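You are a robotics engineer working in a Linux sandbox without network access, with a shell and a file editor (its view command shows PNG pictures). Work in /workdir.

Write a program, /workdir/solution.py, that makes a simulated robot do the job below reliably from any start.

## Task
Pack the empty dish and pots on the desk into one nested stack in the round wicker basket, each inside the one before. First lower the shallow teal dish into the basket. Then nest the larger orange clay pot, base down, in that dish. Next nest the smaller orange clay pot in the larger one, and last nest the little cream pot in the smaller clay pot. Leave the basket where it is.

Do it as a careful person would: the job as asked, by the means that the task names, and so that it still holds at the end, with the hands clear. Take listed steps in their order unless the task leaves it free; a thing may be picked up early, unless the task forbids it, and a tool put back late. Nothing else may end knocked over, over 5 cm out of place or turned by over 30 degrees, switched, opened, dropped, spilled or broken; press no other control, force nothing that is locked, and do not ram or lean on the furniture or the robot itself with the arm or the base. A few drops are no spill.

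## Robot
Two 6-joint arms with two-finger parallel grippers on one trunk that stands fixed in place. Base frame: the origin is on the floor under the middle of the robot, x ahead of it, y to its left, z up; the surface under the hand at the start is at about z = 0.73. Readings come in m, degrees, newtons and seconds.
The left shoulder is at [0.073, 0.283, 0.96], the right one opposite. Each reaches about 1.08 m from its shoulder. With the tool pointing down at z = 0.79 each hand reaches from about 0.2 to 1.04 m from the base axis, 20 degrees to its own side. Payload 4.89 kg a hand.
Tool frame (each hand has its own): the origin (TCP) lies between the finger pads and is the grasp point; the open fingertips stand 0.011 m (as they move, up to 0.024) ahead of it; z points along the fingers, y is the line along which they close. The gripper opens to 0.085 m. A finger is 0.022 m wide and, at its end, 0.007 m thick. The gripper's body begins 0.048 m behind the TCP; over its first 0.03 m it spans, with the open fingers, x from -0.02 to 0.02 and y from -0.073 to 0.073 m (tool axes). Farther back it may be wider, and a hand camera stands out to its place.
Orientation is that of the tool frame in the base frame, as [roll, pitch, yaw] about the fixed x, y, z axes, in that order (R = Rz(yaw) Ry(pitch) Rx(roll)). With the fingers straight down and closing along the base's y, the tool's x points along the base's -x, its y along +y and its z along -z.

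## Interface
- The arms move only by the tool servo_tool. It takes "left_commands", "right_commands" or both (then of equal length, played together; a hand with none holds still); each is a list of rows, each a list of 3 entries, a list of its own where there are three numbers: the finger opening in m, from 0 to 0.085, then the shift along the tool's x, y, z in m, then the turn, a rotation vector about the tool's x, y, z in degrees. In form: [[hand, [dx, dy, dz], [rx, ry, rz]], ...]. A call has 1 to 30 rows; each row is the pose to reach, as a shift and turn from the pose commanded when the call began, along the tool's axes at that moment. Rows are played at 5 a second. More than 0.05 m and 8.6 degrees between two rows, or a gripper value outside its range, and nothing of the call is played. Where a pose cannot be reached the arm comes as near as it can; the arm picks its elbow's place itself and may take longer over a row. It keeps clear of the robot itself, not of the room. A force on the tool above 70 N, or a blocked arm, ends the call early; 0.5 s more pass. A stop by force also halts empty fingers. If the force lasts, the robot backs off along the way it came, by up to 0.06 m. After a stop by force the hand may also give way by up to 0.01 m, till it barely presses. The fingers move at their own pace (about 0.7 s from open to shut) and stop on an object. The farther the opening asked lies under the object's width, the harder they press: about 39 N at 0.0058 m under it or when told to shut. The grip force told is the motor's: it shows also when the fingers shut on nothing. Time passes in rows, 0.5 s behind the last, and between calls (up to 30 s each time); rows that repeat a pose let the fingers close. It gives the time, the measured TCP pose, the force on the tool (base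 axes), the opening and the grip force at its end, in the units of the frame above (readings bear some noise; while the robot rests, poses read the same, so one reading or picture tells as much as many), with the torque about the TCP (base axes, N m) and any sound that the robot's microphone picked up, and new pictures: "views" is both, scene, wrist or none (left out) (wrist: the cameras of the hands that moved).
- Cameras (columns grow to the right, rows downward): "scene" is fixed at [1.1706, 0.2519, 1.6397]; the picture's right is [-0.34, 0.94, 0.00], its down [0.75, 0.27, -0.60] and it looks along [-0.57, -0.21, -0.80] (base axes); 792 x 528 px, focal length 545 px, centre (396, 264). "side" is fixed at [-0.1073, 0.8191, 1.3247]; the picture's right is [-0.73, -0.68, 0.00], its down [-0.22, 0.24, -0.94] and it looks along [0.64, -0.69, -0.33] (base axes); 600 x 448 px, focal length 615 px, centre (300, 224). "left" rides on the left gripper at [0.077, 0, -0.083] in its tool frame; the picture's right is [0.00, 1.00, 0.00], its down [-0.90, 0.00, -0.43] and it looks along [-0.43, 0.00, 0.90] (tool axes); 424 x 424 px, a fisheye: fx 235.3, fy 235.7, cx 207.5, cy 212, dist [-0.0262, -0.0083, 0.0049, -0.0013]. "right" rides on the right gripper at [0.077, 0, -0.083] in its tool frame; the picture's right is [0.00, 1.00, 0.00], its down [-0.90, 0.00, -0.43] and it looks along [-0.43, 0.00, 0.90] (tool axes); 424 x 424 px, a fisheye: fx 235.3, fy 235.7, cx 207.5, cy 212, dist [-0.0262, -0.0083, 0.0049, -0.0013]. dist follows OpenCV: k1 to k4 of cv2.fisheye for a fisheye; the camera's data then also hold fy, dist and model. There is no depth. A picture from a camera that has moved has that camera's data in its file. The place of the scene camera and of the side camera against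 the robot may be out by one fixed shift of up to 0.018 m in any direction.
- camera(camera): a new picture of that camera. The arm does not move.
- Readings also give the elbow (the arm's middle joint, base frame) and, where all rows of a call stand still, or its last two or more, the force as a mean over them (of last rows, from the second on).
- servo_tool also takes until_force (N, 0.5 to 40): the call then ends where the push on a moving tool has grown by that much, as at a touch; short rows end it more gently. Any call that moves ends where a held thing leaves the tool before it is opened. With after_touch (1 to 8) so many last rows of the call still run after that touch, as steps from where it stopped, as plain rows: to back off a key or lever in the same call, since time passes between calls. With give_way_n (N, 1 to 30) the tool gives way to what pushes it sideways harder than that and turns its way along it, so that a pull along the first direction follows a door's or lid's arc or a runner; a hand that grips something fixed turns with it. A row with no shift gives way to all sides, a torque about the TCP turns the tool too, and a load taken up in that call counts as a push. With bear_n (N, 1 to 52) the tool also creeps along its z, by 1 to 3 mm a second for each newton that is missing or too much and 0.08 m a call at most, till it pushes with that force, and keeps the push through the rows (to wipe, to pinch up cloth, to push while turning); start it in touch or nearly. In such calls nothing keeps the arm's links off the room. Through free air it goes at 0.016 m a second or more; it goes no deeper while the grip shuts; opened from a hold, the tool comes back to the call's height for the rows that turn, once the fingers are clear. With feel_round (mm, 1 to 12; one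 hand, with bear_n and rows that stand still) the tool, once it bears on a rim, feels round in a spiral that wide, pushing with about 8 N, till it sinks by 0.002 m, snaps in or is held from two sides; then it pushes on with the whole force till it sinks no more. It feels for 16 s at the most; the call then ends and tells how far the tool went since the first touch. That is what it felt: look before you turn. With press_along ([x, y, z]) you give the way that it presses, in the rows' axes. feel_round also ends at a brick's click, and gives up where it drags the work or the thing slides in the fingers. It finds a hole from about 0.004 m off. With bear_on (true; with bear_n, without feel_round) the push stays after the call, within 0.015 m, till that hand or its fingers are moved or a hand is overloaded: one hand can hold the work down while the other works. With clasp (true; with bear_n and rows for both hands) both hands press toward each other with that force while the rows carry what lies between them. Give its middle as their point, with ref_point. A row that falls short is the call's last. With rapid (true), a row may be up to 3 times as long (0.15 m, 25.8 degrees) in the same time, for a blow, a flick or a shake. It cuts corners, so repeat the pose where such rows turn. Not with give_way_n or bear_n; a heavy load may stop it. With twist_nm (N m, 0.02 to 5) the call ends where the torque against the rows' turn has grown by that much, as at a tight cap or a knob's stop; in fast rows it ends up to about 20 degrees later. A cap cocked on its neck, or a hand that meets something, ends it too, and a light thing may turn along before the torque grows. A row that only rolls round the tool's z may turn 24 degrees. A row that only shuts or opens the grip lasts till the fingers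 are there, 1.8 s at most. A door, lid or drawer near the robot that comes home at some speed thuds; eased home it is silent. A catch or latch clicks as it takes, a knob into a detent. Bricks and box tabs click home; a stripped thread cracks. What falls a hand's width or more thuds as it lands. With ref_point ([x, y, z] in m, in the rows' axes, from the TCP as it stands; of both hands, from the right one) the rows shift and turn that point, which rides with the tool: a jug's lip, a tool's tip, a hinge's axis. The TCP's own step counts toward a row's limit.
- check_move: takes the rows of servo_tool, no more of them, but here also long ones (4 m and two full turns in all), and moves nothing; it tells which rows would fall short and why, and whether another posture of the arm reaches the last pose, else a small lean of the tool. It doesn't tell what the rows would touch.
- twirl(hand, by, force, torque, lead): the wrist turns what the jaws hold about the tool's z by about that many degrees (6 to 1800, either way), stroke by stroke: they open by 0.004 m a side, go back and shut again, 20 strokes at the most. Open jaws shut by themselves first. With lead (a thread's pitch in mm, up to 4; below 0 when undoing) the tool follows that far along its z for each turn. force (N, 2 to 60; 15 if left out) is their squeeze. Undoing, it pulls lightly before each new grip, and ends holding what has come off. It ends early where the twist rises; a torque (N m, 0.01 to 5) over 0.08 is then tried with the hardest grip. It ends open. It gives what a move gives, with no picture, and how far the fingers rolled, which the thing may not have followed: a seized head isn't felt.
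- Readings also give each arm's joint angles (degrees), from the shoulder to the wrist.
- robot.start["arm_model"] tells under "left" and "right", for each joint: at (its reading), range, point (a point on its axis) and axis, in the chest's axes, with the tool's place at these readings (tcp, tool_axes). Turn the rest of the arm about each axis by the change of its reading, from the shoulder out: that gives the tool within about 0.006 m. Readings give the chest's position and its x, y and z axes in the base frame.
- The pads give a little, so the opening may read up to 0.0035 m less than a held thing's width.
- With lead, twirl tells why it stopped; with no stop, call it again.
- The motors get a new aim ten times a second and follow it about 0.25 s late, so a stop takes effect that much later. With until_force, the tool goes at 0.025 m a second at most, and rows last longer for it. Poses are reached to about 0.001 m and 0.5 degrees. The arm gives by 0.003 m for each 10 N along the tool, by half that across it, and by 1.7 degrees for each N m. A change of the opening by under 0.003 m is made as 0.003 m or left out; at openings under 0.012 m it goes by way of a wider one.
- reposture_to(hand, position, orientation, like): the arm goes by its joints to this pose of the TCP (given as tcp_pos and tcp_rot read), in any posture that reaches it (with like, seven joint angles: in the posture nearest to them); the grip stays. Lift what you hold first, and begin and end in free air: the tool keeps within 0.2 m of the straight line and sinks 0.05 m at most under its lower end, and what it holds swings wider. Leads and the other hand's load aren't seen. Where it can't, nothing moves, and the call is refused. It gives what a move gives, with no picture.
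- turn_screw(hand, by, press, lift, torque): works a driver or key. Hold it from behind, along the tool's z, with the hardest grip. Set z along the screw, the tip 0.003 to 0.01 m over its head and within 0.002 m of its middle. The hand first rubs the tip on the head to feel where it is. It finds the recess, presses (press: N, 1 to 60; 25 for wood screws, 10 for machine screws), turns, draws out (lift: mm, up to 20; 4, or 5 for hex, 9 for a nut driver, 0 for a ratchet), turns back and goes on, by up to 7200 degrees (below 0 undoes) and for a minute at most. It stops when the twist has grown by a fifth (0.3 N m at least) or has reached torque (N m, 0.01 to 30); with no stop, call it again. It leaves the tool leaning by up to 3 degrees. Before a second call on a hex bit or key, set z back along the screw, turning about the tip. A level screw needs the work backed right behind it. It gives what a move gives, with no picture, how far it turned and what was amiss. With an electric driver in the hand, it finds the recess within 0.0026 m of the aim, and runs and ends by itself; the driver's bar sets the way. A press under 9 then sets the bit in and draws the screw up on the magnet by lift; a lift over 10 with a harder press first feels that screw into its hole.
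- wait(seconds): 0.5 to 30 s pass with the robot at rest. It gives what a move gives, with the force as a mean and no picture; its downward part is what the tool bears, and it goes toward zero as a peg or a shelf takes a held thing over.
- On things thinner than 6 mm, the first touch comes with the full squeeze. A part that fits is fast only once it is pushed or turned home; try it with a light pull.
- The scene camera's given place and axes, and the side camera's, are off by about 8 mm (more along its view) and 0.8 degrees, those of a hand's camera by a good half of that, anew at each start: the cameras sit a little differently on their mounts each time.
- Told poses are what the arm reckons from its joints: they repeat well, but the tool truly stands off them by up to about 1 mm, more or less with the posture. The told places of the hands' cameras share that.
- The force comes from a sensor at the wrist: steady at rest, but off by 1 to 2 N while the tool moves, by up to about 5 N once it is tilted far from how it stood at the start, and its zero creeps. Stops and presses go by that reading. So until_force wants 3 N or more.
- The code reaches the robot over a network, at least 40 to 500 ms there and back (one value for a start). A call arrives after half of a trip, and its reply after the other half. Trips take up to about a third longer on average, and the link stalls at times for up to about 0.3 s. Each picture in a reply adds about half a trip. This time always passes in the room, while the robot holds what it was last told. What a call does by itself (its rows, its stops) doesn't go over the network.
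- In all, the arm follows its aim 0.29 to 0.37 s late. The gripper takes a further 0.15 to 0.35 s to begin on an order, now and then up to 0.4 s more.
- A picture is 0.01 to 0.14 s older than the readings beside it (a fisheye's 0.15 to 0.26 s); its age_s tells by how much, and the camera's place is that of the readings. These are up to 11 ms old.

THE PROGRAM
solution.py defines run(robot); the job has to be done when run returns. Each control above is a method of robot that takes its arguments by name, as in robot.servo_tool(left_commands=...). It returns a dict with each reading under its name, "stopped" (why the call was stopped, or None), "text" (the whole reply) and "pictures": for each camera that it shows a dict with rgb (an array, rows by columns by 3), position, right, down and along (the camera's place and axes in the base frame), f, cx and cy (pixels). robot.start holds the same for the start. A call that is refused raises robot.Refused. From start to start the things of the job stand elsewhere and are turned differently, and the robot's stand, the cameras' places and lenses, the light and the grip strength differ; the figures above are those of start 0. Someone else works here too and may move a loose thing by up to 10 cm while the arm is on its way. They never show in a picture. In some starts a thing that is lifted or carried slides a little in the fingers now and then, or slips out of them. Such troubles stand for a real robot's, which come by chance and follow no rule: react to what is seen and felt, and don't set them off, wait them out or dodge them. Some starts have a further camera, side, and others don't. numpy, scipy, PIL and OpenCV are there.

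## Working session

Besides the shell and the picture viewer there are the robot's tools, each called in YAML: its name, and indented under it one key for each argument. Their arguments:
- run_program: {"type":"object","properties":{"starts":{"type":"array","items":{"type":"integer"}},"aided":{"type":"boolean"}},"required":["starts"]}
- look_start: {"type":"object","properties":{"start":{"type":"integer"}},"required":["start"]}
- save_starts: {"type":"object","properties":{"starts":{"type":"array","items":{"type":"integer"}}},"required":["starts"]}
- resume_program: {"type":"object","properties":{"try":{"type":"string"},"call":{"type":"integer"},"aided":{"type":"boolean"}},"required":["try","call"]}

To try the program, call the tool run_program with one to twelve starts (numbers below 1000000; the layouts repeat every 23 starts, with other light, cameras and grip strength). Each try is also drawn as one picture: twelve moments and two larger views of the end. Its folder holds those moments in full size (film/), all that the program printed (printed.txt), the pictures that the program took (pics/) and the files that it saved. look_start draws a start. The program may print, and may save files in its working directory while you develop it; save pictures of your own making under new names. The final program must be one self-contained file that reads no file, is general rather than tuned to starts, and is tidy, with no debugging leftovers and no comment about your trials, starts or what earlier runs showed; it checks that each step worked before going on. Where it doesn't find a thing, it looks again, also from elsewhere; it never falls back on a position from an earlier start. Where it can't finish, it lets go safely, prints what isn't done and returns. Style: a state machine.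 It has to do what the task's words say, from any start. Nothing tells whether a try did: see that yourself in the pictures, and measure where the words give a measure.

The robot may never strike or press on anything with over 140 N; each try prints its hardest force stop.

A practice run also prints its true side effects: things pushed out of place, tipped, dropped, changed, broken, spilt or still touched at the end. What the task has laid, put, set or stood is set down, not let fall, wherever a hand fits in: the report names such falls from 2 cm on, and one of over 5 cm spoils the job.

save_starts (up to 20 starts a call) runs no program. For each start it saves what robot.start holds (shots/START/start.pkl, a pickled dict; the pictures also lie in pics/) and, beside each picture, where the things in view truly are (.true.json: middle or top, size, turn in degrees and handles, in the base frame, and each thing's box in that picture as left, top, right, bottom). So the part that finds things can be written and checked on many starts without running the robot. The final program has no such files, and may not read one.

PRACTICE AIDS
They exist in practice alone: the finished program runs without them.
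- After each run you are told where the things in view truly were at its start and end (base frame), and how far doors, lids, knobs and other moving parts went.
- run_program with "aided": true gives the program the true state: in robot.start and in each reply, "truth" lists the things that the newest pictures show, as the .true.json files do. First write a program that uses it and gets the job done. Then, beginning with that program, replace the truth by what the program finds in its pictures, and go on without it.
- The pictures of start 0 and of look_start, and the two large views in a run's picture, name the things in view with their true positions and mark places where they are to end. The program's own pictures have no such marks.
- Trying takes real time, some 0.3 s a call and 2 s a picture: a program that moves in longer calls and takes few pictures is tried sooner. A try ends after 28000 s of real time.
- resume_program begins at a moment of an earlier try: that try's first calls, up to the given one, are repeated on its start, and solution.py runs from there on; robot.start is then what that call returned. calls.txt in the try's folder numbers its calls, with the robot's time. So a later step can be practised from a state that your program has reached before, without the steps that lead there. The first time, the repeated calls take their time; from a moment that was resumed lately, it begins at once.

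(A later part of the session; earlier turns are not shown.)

run_program:
  starts: [103,105,108,109,112,113,114,115,116,117,118,119]
  aided: true

```text
start 103: the program ran to its end; ended at 199 s after 89 calls; force stops 0; side effects: none; picture: runs/023_start103/film.png
truly, at the start (base frame, m): sorting dish middle [0.812, 0.121, 0.748], turned -135.0 degrees; wicker pot middle [0.881, -0.082, 0.766], turned -66.0 degrees; clay flower pot middle [0.649, -0.049, 0.781], turned -82.0 degrees; clay flower pot middle [0.798, 0.333, 0.771], turned 18.0 degrees; brush pot middle [0.671, 0.121, 0.765], turned -32.0 degrees; pencil case middle [0.66, -0.39, 0.759]; printer scan key middle [0.907, 0.338, 0.922], slid to -0.0 (shut 0.0, open 0.002)
truly, at the end (base frame, m): sorting dish middle [0.881, -0.083, 0.753], turned -124.0 degrees; wicker pot middle [0.881, -0.084, 0.766], turned -66.0 degrees; clay flower pot middle [0.881, -0.082, 0.801], turned -100.0 degrees; clay flower pot middle [0.879, -0.08, 0.808], turned 21.0 degrees; brush pot middle [0.88, -0.079, 0.809], turned -47.0 degrees; pencil case middle [0.66, -0.39, 0.759]
truly, parts that move: printer scan key slides from 0 (shut) to 2 (open) mm: -0 at the start, -0 to -0 on the way, -0 at the end; printer copy key slides from 0 (shut) to 2 (open) mm: -0 at the start, -0 to -0 on the way, -0 at the end; printer power key slides from 0 (shut) to 2 (open) mm: -0 at the start, -0 to -0 on the way, -0 at the end; ink hatch turns from 0 (shut) to 95 (open) degrees: -0 at the start, -0 to -0 on the way, -0 at the end; printer output flap turns from 0 (shut) to 90 (open) degrees: 0 at the start, 0 to 0 on the way, 0 at the end; keyboard space key slides from 0 (shut) to 2 (open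) mm: -0 at the start, -0 to -0 on the way, -0 at the end; keyboard save key slides from 0 (shut) to 2 (open) mm: -0 at the start, -0 to -0 on the way, -0 at the end; keyboard z key slides from 0 (shut) to 2 (open) mm: -0 at the start, -0 to -0 on the way, -0 at the end

start 105: the program ran to its end; ended at 206 s after 93 calls; force stops 0; side effects: none; picture: runs/023_start105/film.png
truly, at the start (base frame, m): sorting dish middle [0.882, 0.162, 0.748], turned -149.0 degrees; wicker pot middle [0.869, -0.02, 0.766], turned 12.0 degrees; clay flower pot middle [0.64, -0.117, 0.781], turned 6.0 degrees; clay flower pot middle [0.755, 0.343, 0.771], turned -45.0 degrees; brush pot middle [0.69, 0.153, 0.765], turned -85.0 degrees; pencil case middle [0.66, -0.39, 0.759]; computer mouse middle [0.829, -0.224, 0.747], turned -86.0 degrees
truly, at the end (base frame, m): sorting dish middle [0.863, -0.024, 0.753], turned -125.0 degrees; wicker pot middle [0.863, -0.025, 0.766], turned 13.0 degrees; clay flower pot middle [0.864, -0.023, 0.801], turned -9.0 degrees; clay flower pot middle [0.864, -0.023, 0.808], turned -62.0 degrees; brush pot middle [0.863, -0.022, 0.809], turned -95.0 degrees; pencil case middle [0.66, -0.39, 0.759]
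truly, parts that move: printer scan key slides from 0 (shut) to 2 (open) mm: -0 at the start, -0 to -0 on the way, -0 at the end; printer copy key slides from 0 (shut) to 2 (open) mm: -0 at the start, -0 to -0 on the way, -0 at the end; printer power key slides from 0 (shut) to 2 (open) mm: -0 at the start, -0 to -0 on the way, -0 at the end; ink hatch turns from 0 (shut) to 95 (open) degrees: -0 at the start, -0 to -0 on the way, -0 at the end; printer output flap turns from 0 (shut) to 90 (open) degrees: 0 at the start, 0 to 0 on the way, 0 at the end; keyboard space key slides from 0 (shut) to 2 (open) mm: -0 at the start, -0 to -0 on the way, -0 at the end; keyboard save key slides from 0 (shut) to 2 (open) mm: -0 at the start, -0 to -0 on the way, -0 at the end; keyboard z key slides from 0 (shut) to 2 (open) mm: -0 at the start, -0 to -0 on the way, -0 at the end

start 108: the program ran to its end; ended at 213 s after 94 calls; force stops 0; side effects: none; picture: runs/023_start108/film.png
truly, at the start (base frame, m): sorting dish middle [0.723, 0.174, 0.748], turned -166.0 degrees; wicker pot middle [0.75, 0.0, 0.766], turned -90.0 degrees; clay flower pot middle [0.593, -0.021, 0.781], turned 16.0 degrees; clay flower pot middle [0.623, 0.34, 0.771], turned -18.0 degrees; brush pot middle [0.729, -0.118, 0.765], turned 140.0 degrees; printer power key middle [0.857, 0.41, 0.922], slid to -0.0 (shut 0.0, open 0.002); printer copy key middle [0.857, 0.374, 0.922], slid to -0.0 (shut 0.0, open 0.002); printer scan key middle [0.857, 0.338, 0.922], slid to -0.0 (shut 0.0, open 0.002); printer output flap middle [0.836, 0.535, 0.814], turned to 0.0 degrees (shut 0.0, open 90.0); ink hatch middle [0.946, 0.365, 0.936], turned to -0.0 degrees (shut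 0.0, open 95.0); water bill middle [0.992, 0.604, 0.936], its own corners [[0.887, 0.456, 0.936], [1.097, 0.455, 0.936], [1.097, 0.752, 0.936], [0.887, 0.752, 0.936]], 100% lying open; pencil case middle [0.61, -0.39, 0.759]; scanner lid middle [0.992, 0.604, 0.929], turned to -0.0 degrees (shut 0.0, open 80.0)
truly, at the end (base frame, m): sorting dish middle [0.749, 0.004, 0.753], turned 147.0 degrees; wicker pot middle [0.75, 0.005, 0.766], turned -90.0 degrees; clay flower pot middle [0.75, 0.005, 0.801], turned 29.0 degrees; clay flower pot middle [0.75, 0.006, 0.808], turned -42.0 degrees; brush pot middle [0.75, 0.006, 0.809], turned 98.0 degrees; pencil case middle [0.61, -0.39, 0.759]; jotter middle [0.68, -0.605, 0.749], turned -89.0 degrees; diary middle [0.68, -0.605, 0.736], turned -91.0 degrees
truly, parts that move: printer power key slides from 0 (shut) to 2 (open) mm: -0 at the start, -0 to -0 on the way, -0 at the end; printer copy key slides from 0 (shut) to 2 (open) mm: -0 at the start, -0 to -0 on the way, -0 at the end; printer scan key slides from 0 (shut) to 2 (open) mm: -0 at the start, -0 to -0 on the way, -0 at the end; printer output flap turns from 0 (shut) to 90 (open) degrees: 0 at the start, 0 to 0 on the way, 0 at the end; ink hatch turns from 0 (shut) to 95 (open) degrees: -0 at the start, -0 to -0 on the way, -0 at the end; scanner lid turns from 0 (shut) to 80 (open) degrees: -0 at the start, -0 to -0 on the way, -0 at the end; keyboard space key slides from 0 (shut) to 2 (open) mm: -0 at the start, -0 to -0 on the way, -0 at the end; keyboard z key slides from 0 (shut) to 2 (open) mm: -0 at the start, -0 to -0 on the way, -0 at the end

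start 109: the program ran to its end; ended at 215 s after 87 calls; force stops 0; side effects: none; picture: runs/023_start109/film.png
truly, at the start (base frame, m): sorting dish middle [0.762, 0.332, 0.748], turned -164.0 degrees; wicker pot middle [0.905, -0.043, 0.766], turned 46.0 degrees; clay flower pot middle [0.716, -0.201, 0.781], turned 160.0 degrees; clay flower pot middle [0.69, 0.2, 0.771], turned -90.0 degrees; brush pot middle [0.793, 0.128, 0.765], turned 132.0 degrees; pencil case middle [0.71, -0.39, 0.759]; computer mouse middle [0.879, -0.224, 0.747], turned -86.0 degrees
truly, at the end (base frame, m): sorting dish middle [0.907, -0.044, 0.753], turned -161.0 degrees; wicker pot middle [0.906, -0.044, 0.766], turned 46.0 degrees; clay flower pot middle [0.907, -0.043, 0.801], turned 158.0 degrees; clay flower pot middle [0.907, -0.043, 0.808], turned -132.0 degrees; brush pot middle [0.907, -0.042, 0.809], turned 126.0 degrees; pencil case middle [0.71, -0.39, 0.759]
truly, parts that move: printer scan key slides from 0 (shut) to 2 (open) mm: -0 at the start, -0 to -0 on the way, -0 at the end; printer copy key slides from 0 (shut) to 2 (open) mm: -0 at the start, -0 to -0 on the way, -0 at the end; printer power key slides from 0 (shut) to 2 (open) mm: -0 at the start, -0 to -0 on the way, -0 at the end; ink hatch turns from 0 (shut) to 95 (open) degrees: -0 at the start, -0 to -0 on the way, -0 at the end; printer output flap turns from 0 (shut) to 90 (open) degrees: 0 at the start, 0 to 0 on the way, 0 at the end; keyboard mail key slides from 0 (shut) to 2 (open) mm: -0 at the start, -0 to -0 on the way, -0 at the end; keyboard print key slides from 0 (shut) to 2 (open) mm: -0 at the start, -0 to -0 on the way, -0 at the end; keyboard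 space key slides from 0 (shut) to 2 (open) mm: -0 at the start, -0 to -0 on the way, -0 at the end

start 112: the program ran to its end; ended at 201 s after 89 calls; force stops 0; side effects: none; picture: runs/023_start112/film.png
truly, at the start (base frame, m): sorting dish middle [0.954, 0.189, 0.748], turned -66.0 degrees; wicker pot middle [0.905, -0.008, 0.766], turned -27.0 degrees; clay flower pot middle [0.698, -0.143, 0.781], turned -162.0 degrees; clay flower pot middle [0.796, 0.274, 0.771], turned -15.0 degrees; brush pot middle [0.763, 0.14, 0.765], turned 26.0 degrees; printer scan key middle [0.957, 0.338, 0.922], slid to -0.0 (shut 0.0, open 0.002); printer copy key middle [0.957, 0.374, 0.922], slid to -0.0 (shut 0.0, open 0.002); printer power key middle [0.957, 0.41, 0.922], slid to -0.0 (shut 0.0, open 0.002); ink hatch middle [1.046, 0.365, 0.936], turned to -0.0 degrees (shut 0.0, open 95.0)
truly, at the end (base frame, m): sorting dish middle [0.902, -0.011, 0.753], turned -97.0 degrees; wicker pot middle [0.901, -0.012, 0.766], turned -25.0 degrees; clay flower pot middle [0.902, -0.01, 0.801], turned -177.0 degrees; clay flower pot middle [0.902, -0.01, 0.798], turned 3.0 degrees; brush pot middle [0.902, -0.01, 0.799], turned 30.0 degrees; pencil case middle [0.71, -0.39, 0.759]
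truly, parts that move: printer scan key slides from 0 (shut) to 2 (open) mm: -0 at the start, -0 to -0 on the way, -0 at the end; printer copy key slides from 0 (shut) to 2 (open) mm: -0 at the start, -0 to -0 on the way, -0 at the end; printer power key slides from 0 (shut) to 2 (open) mm: -0 at the start, -0 to -0 on the way, -0 at the end; ink hatch turns from 0 (shut) to 95 (open) degrees: -0 at the start, -0 to -0 on the way, -0 at the end; printer output flap turns from 0 (shut) to 90 (open) degrees: 0 at the start, 0 to 0 on the way, 0 at the end; keyboard mail key slides from 0 (shut) to 2 (open) mm: -0 at the start, -0 to -0 on the way, -0 at the end; keyboard print key slides from 0 (shut) to 2 (open) mm: -0 at the start, -0 to -0 on the way, -0 at the end; keyboard space key slides from 0 (shut) to 2 (open) mm: -0 at the start, -0 to -0 on the way, -0 at the end

start 113: the program ran to its end; ended at 208 s after 93 calls; force stops 0; side effects: none; picture: runs/023_start113/film.png
truly, at the start (base frame, m): sorting dish middle [0.972, 0.189, 0.748], turned -8.0 degrees; wicker pot middle [0.864, -0.085, 0.766], turned 16.0 degrees; clay flower pot middle [0.686, -0.166, 0.781], turned 173.0 degrees; clay flower pot middle [0.689, 0.353, 0.771], turned 50.0 degrees; brush pot middle [0.686, -0.002, 0.765], turned 129.0 degrees; printer scan key middle [0.907, 0.338, 0.922], slid to -0.0 (shut 0.0, open 0.002); printer copy key middle [0.907, 0.374, 0.922], slid to -0.0 (shut 0.0, open 0.002); printer power key middle [0.907, 0.41, 0.922], slid to -0.0 (shut 0.0, open 0.002); pencil case middle [0.66, -0.39, 0.759]; computer mouse middle [0.829, -0.224, 0.747], turned -86.0 degrees; ink hatch middle [0.996, 0.365, 0.936], turned to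 -0.0 degrees (shut 0.0, open 95.0); printer output flap middle [0.886, 0.535, 0.814], turned to 0.0 degrees (shut 0.0, open 90.0)
truly, at the end (base frame, m): sorting dish middle [0.862, -0.088, 0.753], turned -28.0 degrees; wicker pot middle [0.861, -0.088, 0.766], turned 17.0 degrees; clay flower pot middle [0.862, -0.084, 0.801], turned 161.0 degrees; clay flower pot middle [0.862, -0.084, 0.797], turned 26.0 degrees; brush pot middle [0.862, -0.084, 0.798], turned 117.0 degrees; pencil case middle [0.66, -0.39, 0.759]
truly, parts that move: printer scan key slides from 0 (shut) to 2 (open) mm: -0 at the start, -0 to -0 on the way, -0 at the end; printer copy key slides from 0 (shut) to 2 (open) mm: -0 at the start, -0 to -0 on the way, -0 at the end; printer power key slides from 0 (shut) to 2 (open) mm: -0 at the start, -0 to -0 on the way, -0 at the end; ink hatch turns from 0 (shut) to 95 (open) degrees: -0 at the start, -0 to -0 on the way, -0 at the end; printer output flap turns from 0 (shut) to 90 (open) degrees: 0 at the start, 0 to 0 on the way, 0 at the end; keyboard space key slides from 0 (shut) to 2 (open) mm: -0 at the start, -0 to -0 on the way, -0 at the end; keyboard save key slides from 0 (shut) to 2 (open) mm: -0 at the start, -0 to -0 on the way, -0 at the end; keyboard z key slides from 0 (shut) to 2 (open) mm: -0 at the start, -0 to -0 on the way, -0 at the end

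start 114: the program ran to its end; ended at 199 s after 89 calls; force stops 0; side effects: none; picture: runs/023_start114/film.png
truly, at the start (base frame, m): sorting dish middle [0.738, 0.226, 0.748], turned -19.0 degrees; wicker pot middle [0.894, -0.099, 0.766], turned 80.0 degrees; clay flower pot middle [0.704, -0.168, 0.781], turned 28.0 degrees; clay flower pot middle [0.773, 0.375, 0.771], turned -163.0 degrees; brush pot middle [0.742, 0.064, 0.765], turned 144.0 degrees; printer power key middle [0.957, 0.36, 0.922], slid to -0.0 (shut 0.0, open 0.002); printer copy key middle [0.957, 0.324, 0.922], slid to -0.0 (shut 0.0, open 0.002); printer scan key middle [0.957, 0.288, 0.922], slid to -0.0 (shut 0.0, open 0.002); printer output flap middle [0.936, 0.485, 0.814], turned to 0.0 degrees (shut 0.0, open 90.0); pencil case middle [0.71, -0.44, 0.759]; computer mouse middle [0.879, -0.274, 0.747], turned -86.0 degrees
truly, at the end (base frame, m): sorting dish middle [0.892, -0.096, 0.753], turned -36.0 degrees; wicker pot middle [0.891, -0.096, 0.766], turned 80.0 degrees; clay flower pot middle [0.892, -0.096, 0.801], turned 23.0 degrees; clay flower pot middle [0.892, -0.096, 0.798], turned -157.0 degrees; brush pot middle [0.891, -0.095, 0.799], turned 115.0 degrees; pencil case middle [0.71, -0.44, 0.759]
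truly, parts that move: printer power key slides from 0 (shut) to 2 (open) mm: -0 at the start, -0 to -0 on the way, -0 at the end; printer copy key slides from 0 (shut) to 2 (open) mm: -0 at the start, -0 to -0 on the way, -0 at the end; printer scan key slides from 0 (shut) to 2 (open) mm: -0 at the start, -0 to -0 on the way, -0 at the end; printer output flap turns from 0 (shut) to 90 (open) degrees: 0 at the start, 0 to 0 on the way, 0 at the end; ink hatch turns from 0 (shut) to 95 (open) degrees: -0 at the start, -0 to -0 on the way, -0 at the end; keyboard print key slides from 0 (shut) to 2 (open) mm: -0 at the start, -0 to -0 on the way, -0 at the end; keyboard save key slides from 0 (shut) to 2 (open) mm: -0 at the start, -0 to -0 on the way, -0 at the end; keyboard space key slides from 0 (shut) to 2 (open) mm: -0 at the start, -0 to -0 on the way, -0 at the end

start 115: the program ran to its end; ended at 240 s after 100 calls; force stops 0; side effects: none; picture: runs/023_start115/film.png
truly, at the start (base frame, m): sorting dish middle [0.95, 0.045, 0.748], turned -78.0 degrees; wicker pot middle [0.775, 0.009, 0.766], turned -17.0 degrees; clay flower pot middle [0.674, -0.217, 0.781], turned 142.0 degrees; clay flower pot middle [0.754, 0.307, 0.771], turned -131.0 degrees; brush pot middle [0.617, -0.037, 0.765], turned 177.0 degrees; printer scan key middle [0.907, 0.338, 0.922], slid to -0.0 (shut 0.0, open 0.002); printer copy key middle [0.907, 0.374, 0.922], slid to -0.0 (shut 0.0, open 0.002); printer power key middle [0.907, 0.41, 0.922], slid to -0.0 (shut 0.0, open 0.002); ink hatch middle [0.996, 0.365, 0.936], turned to -0.0 degrees (shut 0.0, open 95.0); printer output flap middle [0.886, 0.535, 0.814], turned to 0.0 degrees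 (shut 0.0, open 90.0); pencil case middle [0.66, -0.39, 0.759]; computer mouse middle [0.829, -0.224, 0.747], turned -86.0 degrees
truly, at the end (base frame, m): sorting dish middle [0.776, 0.011, 0.753], turned -151.0 degrees; wicker pot middle [0.776, 0.012, 0.766], turned -18.0 degrees; clay flower pot middle [0.777, 0.012, 0.801], turned 160.0 degrees; clay flower pot middle [0.777, 0.012, 0.798], turned -155.0 degrees; brush pot middle [0.776, 0.012, 0.799], turned -173.0 degrees; pencil case middle [0.66, -0.39, 0.759]
truly, parts that move: printer scan key slides from 0 (shut) to 2 (open) mm: -0 at the start, -0 to -0 on the way, -0 at the end; printer copy key slides from 0 (shut) to 2 (open) mm: -0 at the start, -0 to -0 on the way, -0 at the end; printer power key slides from 0 (shut) to 2 (open) mm: -0 at the start, -0 to -0 on the way, -0 at the end; ink hatch turns from 0 (shut) to 95 (open) degrees: -0 at the start, -0 to -0 on the way, -0 at the end; printer output flap turns from 0 (shut) to 90 (open) degrees: 0 at the start, 0 to 0 on the way, 0 at the end; keyboard space key slides from 0 (shut) to 2 (open) mm: -0 at the start, -0 to -0 on the way, -0 at the end; keyboard save key slides from 0 (shut) to 2 (open) mm: -0 at the start, -0 to -0 on the way, -0 at the end; keyboard z key slides from 0 (shut) to 2 (open) mm: -0 at the start, -0 to -0 on the way, -0 at the end

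start 116: the program ran to its end; ended at 212 s after 87 calls; force stops 0; side effects: none; picture: runs/023_start116/film.png
truly, at the start (base frame, m): sorting dish middle [0.789, 0.41, 0.748], turned 59.0 degrees; wicker pot middle [0.903, -0.078, 0.766], turned 175.0 degrees; clay flower pot middle [0.66, -0.18, 0.781], turned -90.0 degrees; clay flower pot middle [0.713, 0.175, 0.771], turned -7.0 degrees; brush pot middle [0.629, 0.062, 0.765], turned -18.0 degrees; printer power key middle [0.907, 0.41, 0.922], slid to -0.0 (shut 0.0, open 0.002); printer copy key middle [0.907, 0.374, 0.922], slid to -0.0 (shut 0.0, open 0.002); printer scan key middle [0.907, 0.338, 0.922], slid to -0.0 (shut 0.0, open 0.002); printer output flap middle [0.886, 0.535, 0.814], turned to 0.0 degrees (shut 0.0, open 90.0); pencil case middle [0.66, -0.39, 0.759]; ink hatch middle [0.996, 0.365, 0.936], turned to -0.0 degrees (shut 0.0, open 95.0)
truly, at the end (base frame, m): sorting dish middle [0.903, -0.077, 0.753], turned 43.0 degrees; wicker pot middle [0.903, -0.077, 0.766], turned 176.0 degrees; clay flower pot middle [0.903, -0.077, 0.801], turned -80.0 degrees; clay flower pot middle [0.904, -0.075, 0.808], turned -51.0 degrees; brush pot middle [0.903, -0.075, 0.809], turned -25.0 degrees; pencil case middle [0.66, -0.39, 0.759]
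truly, parts that move: printer power key slides from 0 (shut) to 2 (open) mm: -0 at the start, -0 to -0 on the way, -0 at the end; printer copy key slides from 0 (shut) to 2 (open) mm: -0 at the start, -0 to -0 on the way, -0 at the end; printer scan key slides from 0 (shut) to 2 (open) mm: -0 at the start, -0 to -0 on the way, -0 at the end; printer output flap turns from 0 (shut) to 90 (open) degrees: 0 at the start, 0 to 0 on the way, 0 at the end; ink hatch turns from 0 (shut) to 95 (open) degrees: -0 at the start, -0 to -0 on the way, -0 at the end; keyboard space key slides from 0 (shut) to 2 (open) mm: -0 at the start, -0 to -0 on the way, -0 at the end; keyboard save key slides from 0 (shut) to 2 (open) mm: -0 at the start, -0 to -0 on the way, -0 at the end; keyboard z key slides from 0 (shut) to 2 (open) mm: -0 at the start, -0 to -0 on the way, -0 at the end

start 117: the program ran to its end; ended at 320 s after 124 calls; force stops 0; side effects: brush pot broken; picture: runs/023_start117/film.png
truly, at the start (base frame, m): sorting dish middle [0.842, 0.082, 0.748], turned -178.0 degrees; wicker pot middle [0.886, -0.09, 0.766], turned 52.0 degrees; clay flower pot middle [0.66, -0.23, 0.781], turned -90.0 degrees; clay flower pot middle [0.647, 0.126, 0.771], turned -19.0 degrees; brush pot middle [0.682, -0.059, 0.765], turned 98.0 degrees; pencil case middle [0.66, -0.44, 0.759]; computer mouse middle [0.829, -0.274, 0.747], turned -86.0 degrees; printer scan key middle [0.907, 0.288, 0.922], slid to -0.0 (shut 0.0, open 0.002); printer copy key middle [0.907, 0.324, 0.922], slid to -0.0 (shut 0.0, open 0.002)
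truly, at the end (base frame, m): sorting dish middle [0.888, -0.089, 0.753], turned -148.0 degrees; wicker pot middle [0.888, -0.089, 0.766], turned 53.0 degrees; clay flower pot middle [0.888, -0.089, 0.801], turned -79.0 degrees; clay flower pot middle [0.89, -0.087, 0.808], turned -64.0 degrees; brush pot middle [4.876, -2.234, -59.98], turned 14.0 degrees; pencil case middle [0.66, -0.44, 0.759]
truly, parts that move: printer scan key slides from 0 (shut) to 2 (open) mm: -0 at the start, -0 to -0 on the way, -0 at the end; printer copy key slides from 0 (shut) to 2 (open) mm: -0 at the start, -0 to -0 on the way, -0 at the end; printer power key slides from 0 (shut) to 2 (open) mm: -0 at the start, -0 to -0 on the way, -0 at the end; ink hatch turns from 0 (shut) to 95 (open) degrees: -0 at the start, -0 to -0 on the way, -0 at the end; printer output flap turns from 0 (shut) to 90 (open) degrees: 0 at the start, 0 to 0 on the way, 0 at the end; keyboard space key slides from 0 (shut) to 2 (open) mm: -0 at the start, -0 to -0 on the way, -0 at the end; keyboard z key slides from 0 (shut) to 2 (open) mm: -0 at the start, -0 to -0 on the way, -0 at the end; keyboard print key slides from 0 (shut) to 2 (open) mm: -0 at the start, -0 to -0 on the way, -0 at the end

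start 118: the program ran to its end; ended at 238 s after 91 calls; force stops 0; side effects: none; picture: runs/023_start118/film.png
truly, at the start (base frame, m): sorting dish middle [0.866, 0.177, 0.748], turned 85.0 degrees; wicker pot middle [0.756, 0.0, 0.766], turned -71.0 degrees; clay flower pot middle [0.663, -0.196, 0.781], turned -63.0 degrees; clay flower pot middle [0.743, 0.372, 0.771], turned 107.0 degrees; brush pot middle [0.616, 0.099, 0.765], turned 106.0 degrees; printer scan key middle [0.907, 0.338, 0.922], slid to -0.0 (shut 0.0, open 0.002); printer copy key middle [0.907, 0.374, 0.922], slid to -0.0 (shut 0.0, open 0.002); printer power key middle [0.907, 0.41, 0.922], slid to -0.0 (shut 0.0, open 0.002); pencil case middle [0.66, -0.39, 0.759]
truly, at the end (base frame, m): sorting dish middle [0.757, 0.003, 0.753], turned 26.0 degrees; wicker pot middle [0.757, 0.003, 0.766], turned -71.0 degrees; clay flower pot middle [0.757, 0.002, 0.801], turned -52.0 degrees; clay flower pot middle [0.757, 0.002, 0.798], turned 83.0 degrees; brush pot middle [0.756, 0.002, 0.799], turned 104.0 degrees; pencil case middle [0.66, -0.39, 0.759]
truly, parts that move: printer scan key slides from 0 (shut) to 2 (open) mm: -0 at the start, -0 to -0 on the way, -0 at the end; printer copy key slides from 0 (shut) to 2 (open) mm: -0 at the start, -0 to -0 on the way, -0 at the end; printer power key slides from 0 (shut) to 2 (open) mm: -0 at the start, -0 to -0 on the way, -0 at the end; ink hatch turns from 0 (shut) to 95 (open) degrees: -0 at the start, -0 to -0 on the way, -0 at the end; printer output flap turns from 0 (shut) to 90 (open) degrees: 0 at the start, 0 to 0 on the way, 0 at the end; keyboard space key slides from 0 (shut) to 2 (open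) mm: -0 at the start, -0 to -0 on the way, -0 at the end; keyboard save key slides from 0 (shut) to 2 (open) mm: -0 at the start, -0 to -0 on the way, -0 at the end; keyboard z key slides from 0 (shut) to 2 (open) mm: -0 at the start, -0 to -0 on the way, -0 at the end

start 119: the program ran to its end; ended at 219 s after 99 calls; force stops 0; side effects: none; picture: runs/023_start119/film.png
truly, at the start (base frame, m): sorting dish middle [1.011, 0.158, 0.748], turned -120.0 degrees; wicker pot middle [0.889, -0.051, 0.766], turned -170.0 degrees; clay flower pot middle [0.726, -0.222, 0.781], turned -84.0 degrees; clay flower pot middle [0.726, 0.177, 0.771], turned 12.0 degrees; brush pot middle [0.692, 0.036, 0.765], turned -65.0 degrees; pencil case middle [0.71, -0.44, 0.759]; printer scan key middle [0.957, 0.288, 0.922], slid to -0.0 (shut 0.0, open 0.002); printer copy key middle [0.957, 0.324, 0.922], slid to -0.0 (shut 0.0, open 0.002); printer power key middle [0.957, 0.36, 0.922], slid to -0.0 (shut 0.0, open 0.002); computer mouse middle [0.879, -0.274, 0.747], turned -86.0 degrees
truly, at the end (base frame, m): sorting dish middle [0.889, -0.052, 0.753], turned -165.0 degrees; wicker pot middle [0.889, -0.051, 0.766], turned -170.0 degrees; clay flower pot middle [0.889, -0.052, 0.801], turned -92.0 degrees; clay flower pot middle [0.889, -0.052, 0.808], turned -26.0 degrees; brush pot middle [0.89, -0.052, 0.809], turned -86.0 degrees; pencil case middle [0.71, -0.44, 0.759]
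truly, parts that move: printer scan key slides from 0 (shut) to 2 (open) mm: -0 at the start, -0 to -0 on the way, -0 at the end; printer copy key slides from 0 (shut) to 2 (open) mm: -0 at the start, -0 to -0 on the way, -0 at the end; printer power key slides from 0 (shut) to 2 (open) mm: -0 at the start, -0 to -0 on the way, -0 at the end; ink hatch turns from 0 (shut) to 95 (open) degrees: -0 at the start, -0 to -0 on the way, -0 at the end; printer output flap turns from 0 (shut) to 90 (open) degrees: 0 at the start, 0 to 0 on the way, 0 at the end; keyboard print key slides from 0 (shut) to 2 (open) mm: -0 at the start, -0 to -0 on the way, -0 at the end; keyboard save key slides from 0 (shut) to 2 (open) mm: -0 at the start, -0 to -0 on the way, -0 at the end; keyboard mail key slides from 0 (shut) to 2 (open) mm: -0 at the start, -0 to -0 on the way, -0 at the end
```

```bash
cd /workdir && python3 dev/summ.py 023 && tail -n 32 runs/023_start117/log.txt | cut -c1-230
```

```text
023_start103 ['89', '198.6'] D14/t0 L0/t2 S27/t2 C23/t2 end 0/0/2/2/2 | check:L:5:q0.98 aim:L:5:q0.95 check:L:5:q0.99
023_start105 ['93', '205.6'] D14/t0 L0/t2 S27/t2 C23/t3 end 0/0/3/3/3 | approach:C:1:q0.45
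       cream pot: it has been moved
023_start108 ['94', '213.0'] D15/t0 L0/t2 S30/t3 C22/t3 end 0/0/3/3/3 | 
       teal dish: it has been moved
023_start109 ['87', '214.3'] D14/t0 L0/t1 S28/t1 C25/t1 end 0/0/1/1/1 | 
023_start112 ['89', '201.0'] D15/t0 L0/t0 S41/t2 C24/t2 end 0/0/2/2/2 | 
023_start113 ['All', 'are'] D14/t0 L0/t1 S42/t8 C14/t8 end 0/0/8/8/8 | check:L:5:q0.98 approach:S:1:q0.30 aim:L:6:q1.00 check:L:5:q1.00
       smaller clay pot: it has been moved
       The stack still leans by 10 degrees.
023_start114 ['89', '199.1'] D15/t0 L0/t1 S28/t4 C33/t1 end 0/0/1/1/1 | check:L:5:q1.00 aim:L:5:q0.95 check:S:9:qNone
023_start115 ['100', '239.7'] D15/t0 L0/t2 S39/t2 C20/t3 end 0/0/3/3/3 | approach:D:92:q0.05
       teal dish: the teal dish is not seen where it should be
023_start116 ['87', '211.5'] D15/t0 L0/t1 S31/t0 C24/t0 end 0/0/0/0/0 | 
023_start117 ['124', '320.0'] D14/t0 L0/t1 S33/t1 end 0/0/1/1/56 | aim:S:1:q0.40
       STOP stopped in row 5 (right hand): the held thing left the tool; the commanded pose is now the measured one
       cream pot: it is not in the fingers
       cream pot: the cream pot is not seen where it should be
       STOP stopped in row 5 (left hand): the held thing left the tool; the commanded pose is now the measured one
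       cream pot: the cream pot is not seen where it should be
       cream pot: the cream pot cannot be found
       Not nested: cream pot (the cream pot cannot be found).
023_start118 ['91', '238.0'] D14/t0 L0/t0 S39/t3 C21/t3 end 0/0/3/3/3 | approach:L:1:q0.30
       larger clay pot: it has been moved
023_start119 ['99', '218.7'] D14/t0 L0/t1 S30/t0 C24/t1 end 0/0/1/1/1 | approach:D:93:q1.00
       teal dish: the teal dish is not seen where it should be
 63 151.0 carry    S [0.89, -0.087, 0.911] t5 err[1, 1, 1] t1 w11.5 f[0, 1, -3] 
 65 153.6 aim      S [0.888, -0.087, 0.912] t3 err[1, 1, 1] t2 q0.40/0.37 | L [0.888, -0.089, 0.801] t1 err[0, 1, 2] t1 q1.00/0.60 w11.5 f[0, 0, -2] 
 66 157.5 lower    S [0.888, -0.088, 0.841] t3 err[1, 1, 1] t2 | L [0.888, -0.089, 0.801] t1 err[0, 1, 2] t1 w11.5 f[0, 1, -2] dz 32.7
 67 159.9 fingers 11.5 -> 22.1 asked 21.5 [ 0.  1. -0.] 0.1
 69 164.5 release  S [0.89, -0.087, 0.808] t1 err[-1, 0, 34] t2 | L [0.888, -0.089, 0.801] t1 err[0, 1, 2] t1 w22.1 f[0, 1, 0] 
 70 164.5 check    S [0.89, -0.087, 0.808] t1 err[0, 0, 2] t1 q1.00/1.00 | L [0.888, -0.089, 0.801] t1 err[0, 1, 1] t1 q1.00/0.95 w22.1 f[0, 1, 0] 
 70 164.5 plan      w22.1 f[0, 1, 0] right cost 0.26 side 1 tooltilt 10 roll -1 hosts 4
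 74 172.1 approach C [0.682, -0.059, 0.765] t0 err[1, 1, 0] t0 q1.00/1.00 w78.5 f[0, 0, 1] 
 76 177.9 grip     C [0.682, -0.059, 0.765] t0 err[1, 1, 0] t0 w50.4 f[0, 0, 2] 
 78 180.1 lift     C [0.681, -0.059, 0.789] t0 err[1, 1, 2] t1 q0.94/0.65 w50.4 f[-1, 0, -3] 
    STOP stopped in row 5 (right hand): the held thing left the tool; the commanded pose is now the measured one
cream pot: it is not in the fingers
 79 182.5 carry    C [0.672, 0.013, 0.755] t89 err[9, -71, 150] t2 w30.5 f[0, 0, 0] 
 80 185.1 fingers 30.5 -> 36.7 asked 36.5 [ 0.  1. -0.] 0.1
 82 189.7 lost     C [0.636, 0.028, 0.755] t90 err[45, -86, 150] t2 w36.7 f[0, 0, 0] 
cream pot: the cream pot is not seen where it should be
 83 189.7 relocate C [0.636, 0.028, 0.755] t90 err[45, -86, 10] t0 q0.35/0.82 w36.7 f[0, 0, 0] 
 91 210.5 search   C [0.636, 0.028, 0.755] t90 err[2, 0, 0] t90 q0.29/1.00 w85.2 f[0, 1, 1] 
 91 210.5 plan      w85.2 f[0, 1, 1] left cost 2.74 side 1 tooltilt 45 roll -68 hosts 0
 96 235.6 approach C [0.636, 0.028, 0.755] t90 err[1, 3, 0] t90 q0.87/1.00 w85.2 f[0, 0, 0] 
 98 241.3 grip     C [0.636, 0.028, 0.755] t90 err[1, 3, 0] t90 w51.6 f[1, 1, 0] 
100 243.4 lift     C [0.636, 0.027, 0.78] t90 err[0, 1, -2] t87 q0.99/0.74 w51.6 f[1, 0, -4] 
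    STOP stopped in row 5 (left hand): the held thing left the tool; the commanded pose is now the measured one
102 248.5 fingers 40.3 -> 46.8 asked 46.3 [ 0.  0. -1.] 0.0
104 253.1 set_down C [4.876, -2.234, -59.98] t56 err[-4242, 2265, 60815] t81 w46.8 f[1, 0, -1] 
cream pot: the cream pot is not seen where it should be
105 253.1 relocate C [4.876, -2.234, -59.98] t56 err[-4227, 2296, 60745] t0 q0.40/1.00 w46.8 f[1, 0, -1] 
cream pot: the cream pot cannot be found
123 309.1 search   C [4.876, -2.234, -59.98] t56 err[-4227, 2296, 60745] t0 q0.05/1.00 w85.2 f[0, 0, 0] 
123 309.1 give_up  C [4.876, -2.234, -59.98] t56 err[-4227, 2296, 60745] t0 w85.2 f[0, 0, 0] 
124 320.0 finish   B [0.888, -0.089, 0.766] t0 err[0, 0, -1] t0 | D [0.888, -0.089, 0.753] t0 err[1, 1, -1] t0 | L [0.888, -0.089, 0.801] t1 err[0, 1, 1] t1 | S [0.89, -0.087, 0.808] t1 err[0, 0, 2] t1 | C [4.876, -2.234, -59.98] 
Not nested: cream pot (the cream pot cannot be found).
```

View /workdir/runs/023_start117/film.png

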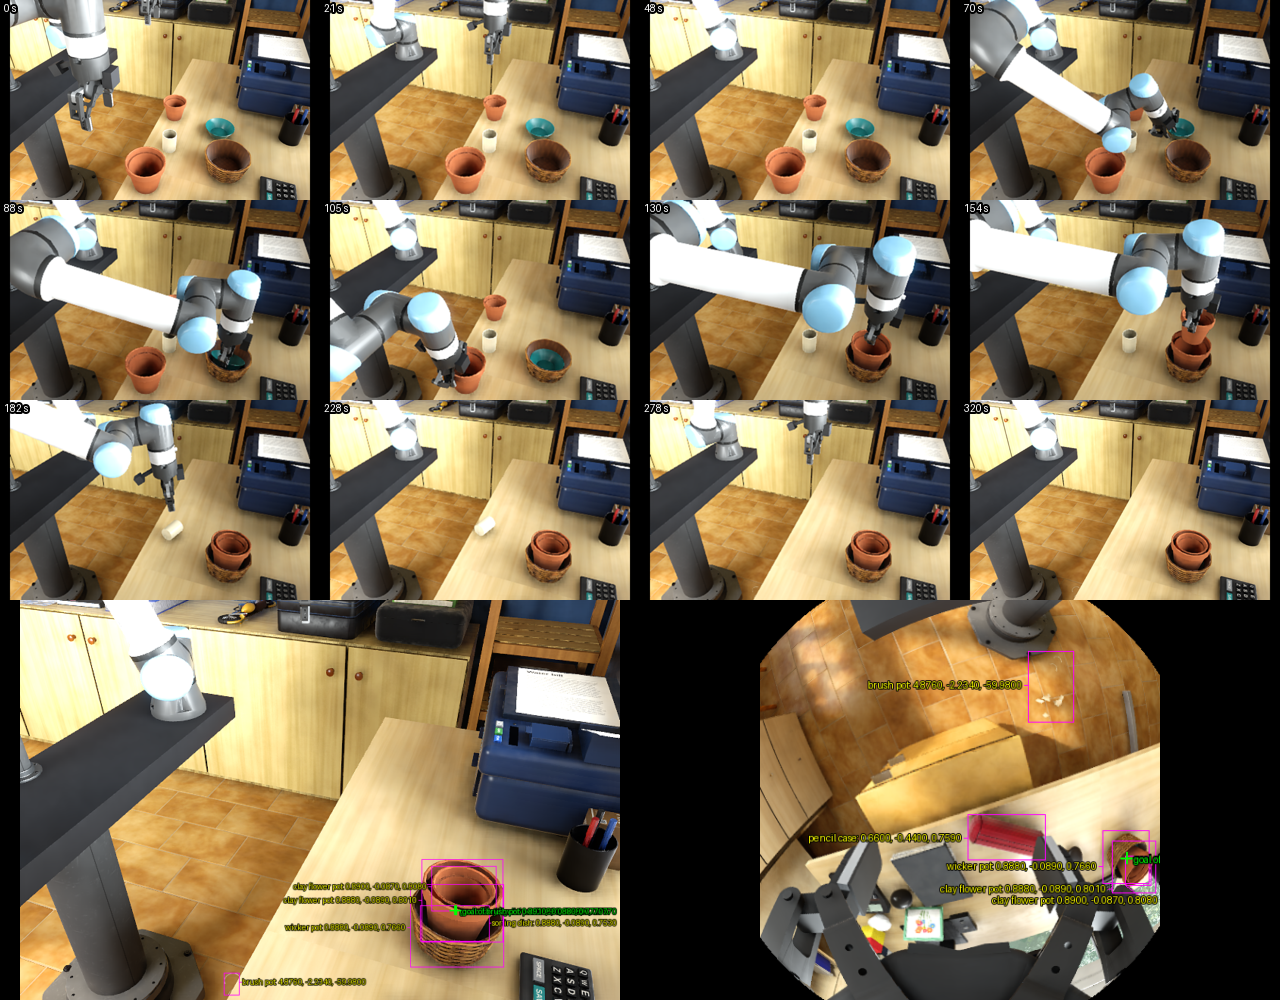

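```bash
cd /workdir && sed -n '76,105p' runs/023_start117/calls.txt | cut -c1-420; ls runs/023_start117/pics | tail -n 22; grep -h -B1 -A3 "left the tool" runs/0{13,14,15,18,23}_*/log.txt | cut -c1-170 | head -80
```

```text
76 177.9 s servo_tool
77 180.1 s servo_tool
78 180.5 s camera
79 182.5 s servo_tool
80 185.1 s servo_tool
81 187.9 s servo_tool
82 189.7 s servo_tool
83 190.1 s camera
84 195.4 s servo_tool
85 195.8 s camera
86 200.4 s servo_tool
87 200.8 s camera
88 205.4 s servo_tool
89 205.8 s camera
90 210.5 s servo_tool
91 210.9 s camera
92 227.5 s servo_tool
93 233.1 s servo_tool
94 233.5 s camera
95 235.6 s servo_tool
96 236.0 s camera
97 238.7 s servo_tool
98 241.3 s servo_tool
99 243.4 s servo_tool
100 243.8 s camera
101 245.9 s servo_tool
102 248.5 s servo_tool
103 251.3 s servo_tool
104 253.1 s servo_tool
105 253.5 s camera
123_left.json
123_left.png
128_left.json
128_left.png
133_left.json
133_left.png
137_left.json
137_left.png
139_left.json
139_left.png
141_left.json
141_left.png
144_left.json
144_left.png
148_right.json
148_right.png
150_right.json
150_right.png
152_right.json
152_right.png
154_right.json
154_right.png
 63 125.9 lift     S [0.73, 0.359, 0.793] t4 err[0, 2, 2] t3 q0.95/0.75 w4.4 f[1, 0, -3] 
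    STOP stopped in row 5 (left hand): the held thing left the tool; the commanded pose is now the measured one
smaller clay pot: it is not in the fingers
 64 127.7 carry    S [0.732, 0.344, 0.773] t4 err[-3, 17, 121] t3 w0.0 f[0, 0, 0] 
 67 133.9 lost     S [0.729, 0.342, 0.771] t0 err[0, 19, 123] t3 w8.0 f[0, 0, -1] 
--
 74 144.0 grip     S [0.729, 0.342, 0.771] t0 err[-1, 2, 0] t0 w4.8 f[1, 0, 1] 
    STOP stopped in row 6 (left hand): the held thing left the tool; the commanded pose is now the measured one
smaller clay pot: it is not in the fingers
 75 145.8 lift     S [0.727, 0.331, 0.771] t0 err[1, 14, 26] t0 w0.0 f[0, 0, -1] 
 78 152.0 lost     S [0.727, 0.331, 0.771] t0 err[1, 14, 26] t0 w8.0 f[0, 0, -1] 
--
 59 128.7 grip     S [0.805, 0.336, 0.771] t0 err[-4, -3, 0] t0 w5.2 f[-1, 0, 1] 
    STOP stopped in row 6 (left hand): the held thing left the tool; the commanded pose is now the measured one
smaller clay pot: it is not in the fingers
 60 130.4 lift     S [0.802, 0.345, 0.772] t2 err[0, -13, 25] t0 w0.0 f[-1, 0, 0] 
 63 136.8 lost     S [0.802, 0.344, 0.771] t0 err[0, -12, 26] t0 w8.0 f[-1, 0, -1] 
--
 87 185.9 grip     C [0.671, 0.12, 0.765] t0 err[2, 1, 0] t0 w51.2 f[0, 1, 0] 
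    STOP stopped in row 6 (right hand): the held thing left the tool; the commanded pose is now the measured one
cream pot: it is not in the fingers
 88 187.5 lift     C [0.671, 0.12, 0.765] t0 err[2, 1, 24] t0 w40.4 f[0, 0, 0] 
 91 193.9 lost     C [0.671, 0.12, 0.765] t0 err[2, 1, 24] t0 w46.8 f[0, 1, -1] 
--
 75 161.3 lift     C [0.645, 0.079, 0.79] t0 err[4, -1, 0] t3 q0.96/0.75 w50.8 f[0, 1, -3] 
    STOP stopped in row 4 (left hand): the held thing left the tool; the commanded pose is now the measured one
cream pot: it is not in the fingers
 76 163.3 carry    C [0.632, 0.023, 0.754] t90 err[17, 55, 120] t3 w6.3 f[1, 0, -1] 
 79 169.8 lost     C [0.632, 0.023, 0.754] t90 err[17, 55, 120] t3 w11.9 f[0, 0, 0] 
--
 61 138.4 lift     S [0.615, 0.174, 0.793] t4 err[3, -3, -2] t5 q0.92/0.74 w7.1 f[0, 0, -3] 
    STOP stopped in row 6 (left hand): the held thing left the tool; the commanded pose is now the measured one
smaller clay pot: it is not in the fingers
 62 140.4 carry    S [0.623, 0.234, 0.773] t5 err[-5, -62, 151] t5 w0.0 f[1, 0, 0] 
 65 146.5 lost     S [0.621, 0.231, 0.771] t0 err[-3, -59, 153] t5 w8.2 f[1, 0, -1] 
--
 78 180.1 lift     C [0.681, -0.059, 0.789] t0 err[1, 1, 2] t1 q0.94/0.65 w50.4 f[-1, 0, -3] 
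    STOP stopped in row 5 (right hand): the held thing left the tool; the commanded pose is now the measured one
cream pot: it is not in the fingers
 79 182.5 carry    C [0.672, 0.013, 0.755] t89 err[9, -71, 150] t2 w30.5 f[0, 0, 0] 
 80 185.1 fingers 30.5 -> 36.7 asked 36.5 [ 0.  1. -0.] 0.1
--
100 243.4 lift     C [0.636, 0.027, 0.78] t90 err[0, 1, -2] t87 q0.99/0.74 w51.6 f[1, 0, -4] 
    STOP stopped in row 5 (left hand): the held thing left the tool; the commanded pose is now the measured one
102 248.5 fingers 40.3 -> 46.8 asked 46.3 [ 0.  0. -1.] 0.0
104 253.1 set_down C [4.876, -2.234, -59.98] t56 err[-4242, 2265, 60815] t81 w46.8 f[1, 0, -1] 
cream pot: the cream pot is not seen where it should be
```

```bash
cd /workdir && sed -n '1,200p' runs/023_start113/log.txt | cut -c1-250 | tail -n 34; grep -h fingers runs/023_*/log.txt | awk '{print $4,$6,$8,$6-$8}' | sort -n | awk '{printf "%s>%s(%s) ",$1,$2,$4}'
```

```text
 43 102.0 grip     L [0.689, -0.165, 0.782] t2 err[-3, -2, -1] t0 w12.4 f[-1, 0, 1] 
 45 103.9 lift     L [0.69, -0.168, 0.803] t4 err[-1, -1, 0] t3 q0.94/0.77 w12.0 f[0, -1, -2] 
 46 108.3 carry    L [0.862, -0.089, 0.87] t4 err[0, -1, 1] t0 w10.3 f[0, -1, -2] 
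 48 110.0 aim      L [0.862, -0.088, 0.87] t1 err[0, -2, 0] t0 q0.94/0.78 | D [0.861, -0.088, 0.753] t0 err[1, -2, -1] t0 q1.00/0.56 w10.3 f[0, -1, -2] 
 50 113.9 lower    L [0.862, -0.088, 0.801] t1 err[4, 5, -4] t6 q0.61/0.58 | D [0.862, -0.088, 0.753] t0 err[0, -2, -1] t0 w10.3 f[-1, -1, -2] dz 1.6
 51 116.5 fingers 10.3 -> 28.8 asked 28.3 [-1. -1.  1.] 0.1
 53 120.6 release  L [0.862, -0.088, 0.801] t1 err[4, 5, -4] t6 | D [0.862, -0.088, 0.753] t0 err[0, -2, -1] t0 w28.8 f[0, -1, 0] 
 54 120.6 check    L [0.862, -0.088, 0.801] t1 err[5, -2, -2] t5 q0.98/0.91 | D [0.862, -0.088, 0.753] t0 err[-1, -2, -1] t0 w28.8 f[0, -1, 0] 
 54 120.6 plan      w28.8 f[0, -1, 0] left cost 0.97 side -1 tooltilt 18 roll 4 hosts 3
smaller clay pot: it has been moved
 59 133.4 approach S [0.719, 0.418, 0.771] t0 err[1, -1, 0] t0 q0.30/0.57 w30.4 f[0, 0, 1] 
 59 133.4 plan      w30.4 f[0, 0, 1] left cost 0.97 side -1 tooltilt 18 roll -1 hosts 3
 63 138.1 approach S [0.719, 0.418, 0.771] t0 err[1, -2, 0] t0 q1.00/0.91 w30.4 f[0, 0, 1] 
 65 143.1 grip     S [0.719, 0.416, 0.771] t0 err[1, 0, 0] t0 w10.3 f[0, 0, 0] 
 67 145.0 lift     S [0.717, 0.422, 0.79] t10 err[1, -2, 0] t8 q0.99/0.77 w9.6 f[0, 0, -2] 
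 68 151.8 carry    S [0.857, -0.088, 0.911] t5 err[0, -1, 1] t5 w9.6 f[0, 0, -2] 
 70 153.5 aim      S [0.856, -0.088, 0.909] t5 err[1, -1, 1] t6 q0.98/0.35 | L [0.862, -0.088, 0.801] t1 err[6, -3, -1] t6 q1.00/0.71 w9.6 f[0, 0, -2] 
 71 157.2 lower    S [0.864, -0.089, 0.839] t5 err[0, -1, 0] t6 | L [0.862, -0.088, 0.801] t1 err[6, -3, -1] t6 w9.6 f[0, 0, -2] dz 33.0
 72 159.4 fingers 9.6 -> 19.9 asked 19.6 [0. 0. 0.] 0.1
 74 163.5 release  S [0.862, -0.085, 0.797] t8 err[2, -5, 42] t6 | L [0.862, -0.084, 0.801] t8 err[6, -7, -1] t6 w19.9 f[0, 0, 0] 
 75 163.5 check    S [0.862, -0.085, 0.797] t8 err[2, -3, -1] t8 q1.00/1.00 | L [0.862, -0.084, 0.801] t8 err[5, -3, -2] t9 q1.00/1.00 w19.9 f[0, 0, 0] 
 75 163.5 plan      w19.9 f[0, 0, 0] right cost 0.27 side 1 tooltilt 10 roll 3 hosts 4
 80 178.0 approach C [0.686, -0.002, 0.765] t0 err[1, -2, 0] t0 q0.99/1.00 w78.5 f[1, 0, 0] 
 82 182.7 grip     C [0.686, -0.004, 0.765] t0 err[1, 0, 0] t0 w48.8 f[-1, 0, 0] 
 84 184.7 lift     C [0.686, -0.004, 0.79] t0 err[0, -2, 1] t2 q1.00/0.60 w48.8 f[0, -1, -3] 
 85 189.4 carry    C [0.87, -0.073, 0.893] t8 err[-3, -1, 10] t8 w49.2 f[0, 0, -2] 
 87 191.1 aim      C [0.868, -0.07, 0.9] t9 err[-1, -1, 2] t9 q1.00/0.62 | S [0.862, -0.085, 0.797] t8 err[2, -2, -2] t9 q1.00/0.72 w49.2 f[1, -1, -3] 
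 88 195.4 lower    C [0.865, -0.082, 0.812] t9 err[-1, -2, 3] t9 | S [0.862, -0.085, 0.797] t8 err[2, -2, -2] t9 w49.2 f[0, 0, -2] dz 18.1
 89 197.5 fingers 49.2 -> 55.6 asked 55.2 [ 1. -0.  0.] 0.0
 91 201.6 release  C [0.862, -0.084, 0.798] t8 err[2, 0, 17] t9 | S [0.862, -0.084, 0.797] t8 err[2, -3, -2] t9 w55.6 f[0, 0, 0] 
 92 201.6 check    C [0.862, -0.084, 0.798] t8 err[-1, -1, 2] t7 q1.00/1.00 | S [0.862, -0.084, 0.797] t8 err[2, -3, -2] t9 w55.6 f[0, 0, 0] 
 93 207.8 finish   B [0.861, -0.088, 0.766] t0 err[-1, -5, -1] t0 | D [0.862, -0.088, 0.753] t0 err[-1, -3, -1] t0 | L [0.862, -0.084, 0.801] t8 err[4, -2, -2] t10 | S [0.862, -0.084, 0.797] t8 err[2, -3, -2] t9 | C [0.862, -0.084, 0.798] t8 err[-1, 
All are nested in the basket.
The stack still leans by 10 degrees.
is>in(0) 2.9>12.0(0.1) 3.2>12.0(-0.2) 3.6>12.7(0.1) 4.4>12.7(-0.7) 4.8>13.6(-0.2) 5.0>14.0(0) 5.2>13.6(-0.6) 5.3>13.9(-0.4) 5.6>14.7(0.1) 5.6>14.8(0.2) 5.7>14.8(0.1) 5.7>15.1(0.4) 8.0>18.5(0.5) 8.1>18.5(0.4) 8.4>18.9(0.5) 8.7>26.2(-0.5) 8.8>27.3(0.5) 8.8>27.3(0.5) 8.9>26.4(-0.5) 9.2>27.6(0.4) 9.6>19.9(0.3) 9.7>20.2(0.5) 10.3>20.9(0.6) 10.3>28.8(0.5) 10.7>21.2(0.5) 11.0>20.9(-0.1) 11.2>21.6(0.4) 11.5>22.1(0.6) 11.6>21.2(-0.4) 11.6>29.3(-0.3) 12.0>30.5(0.5) 12.4>22.8(0.4) 13.0>31.3(0.3) 13.2>31.5(0.3) 13.2>31.6(0.4) 13.3>31.6(0.3) 30.5>36.7(0.2) 40.3>46.8(0.5) 49.2>55.6(0.4) 49.3>55.6(0.3) 49.6>56.1(0.5) 50.4>56.7(0.3) 50.4>56.8(0.4) 50.4>56.9(0.5) 50.5>56.6(0.1) 50.8>57.1(0.3) 50.9>56.9(0) 51.2>57.6(0.4) 51.2>57.7(0.5) 
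```

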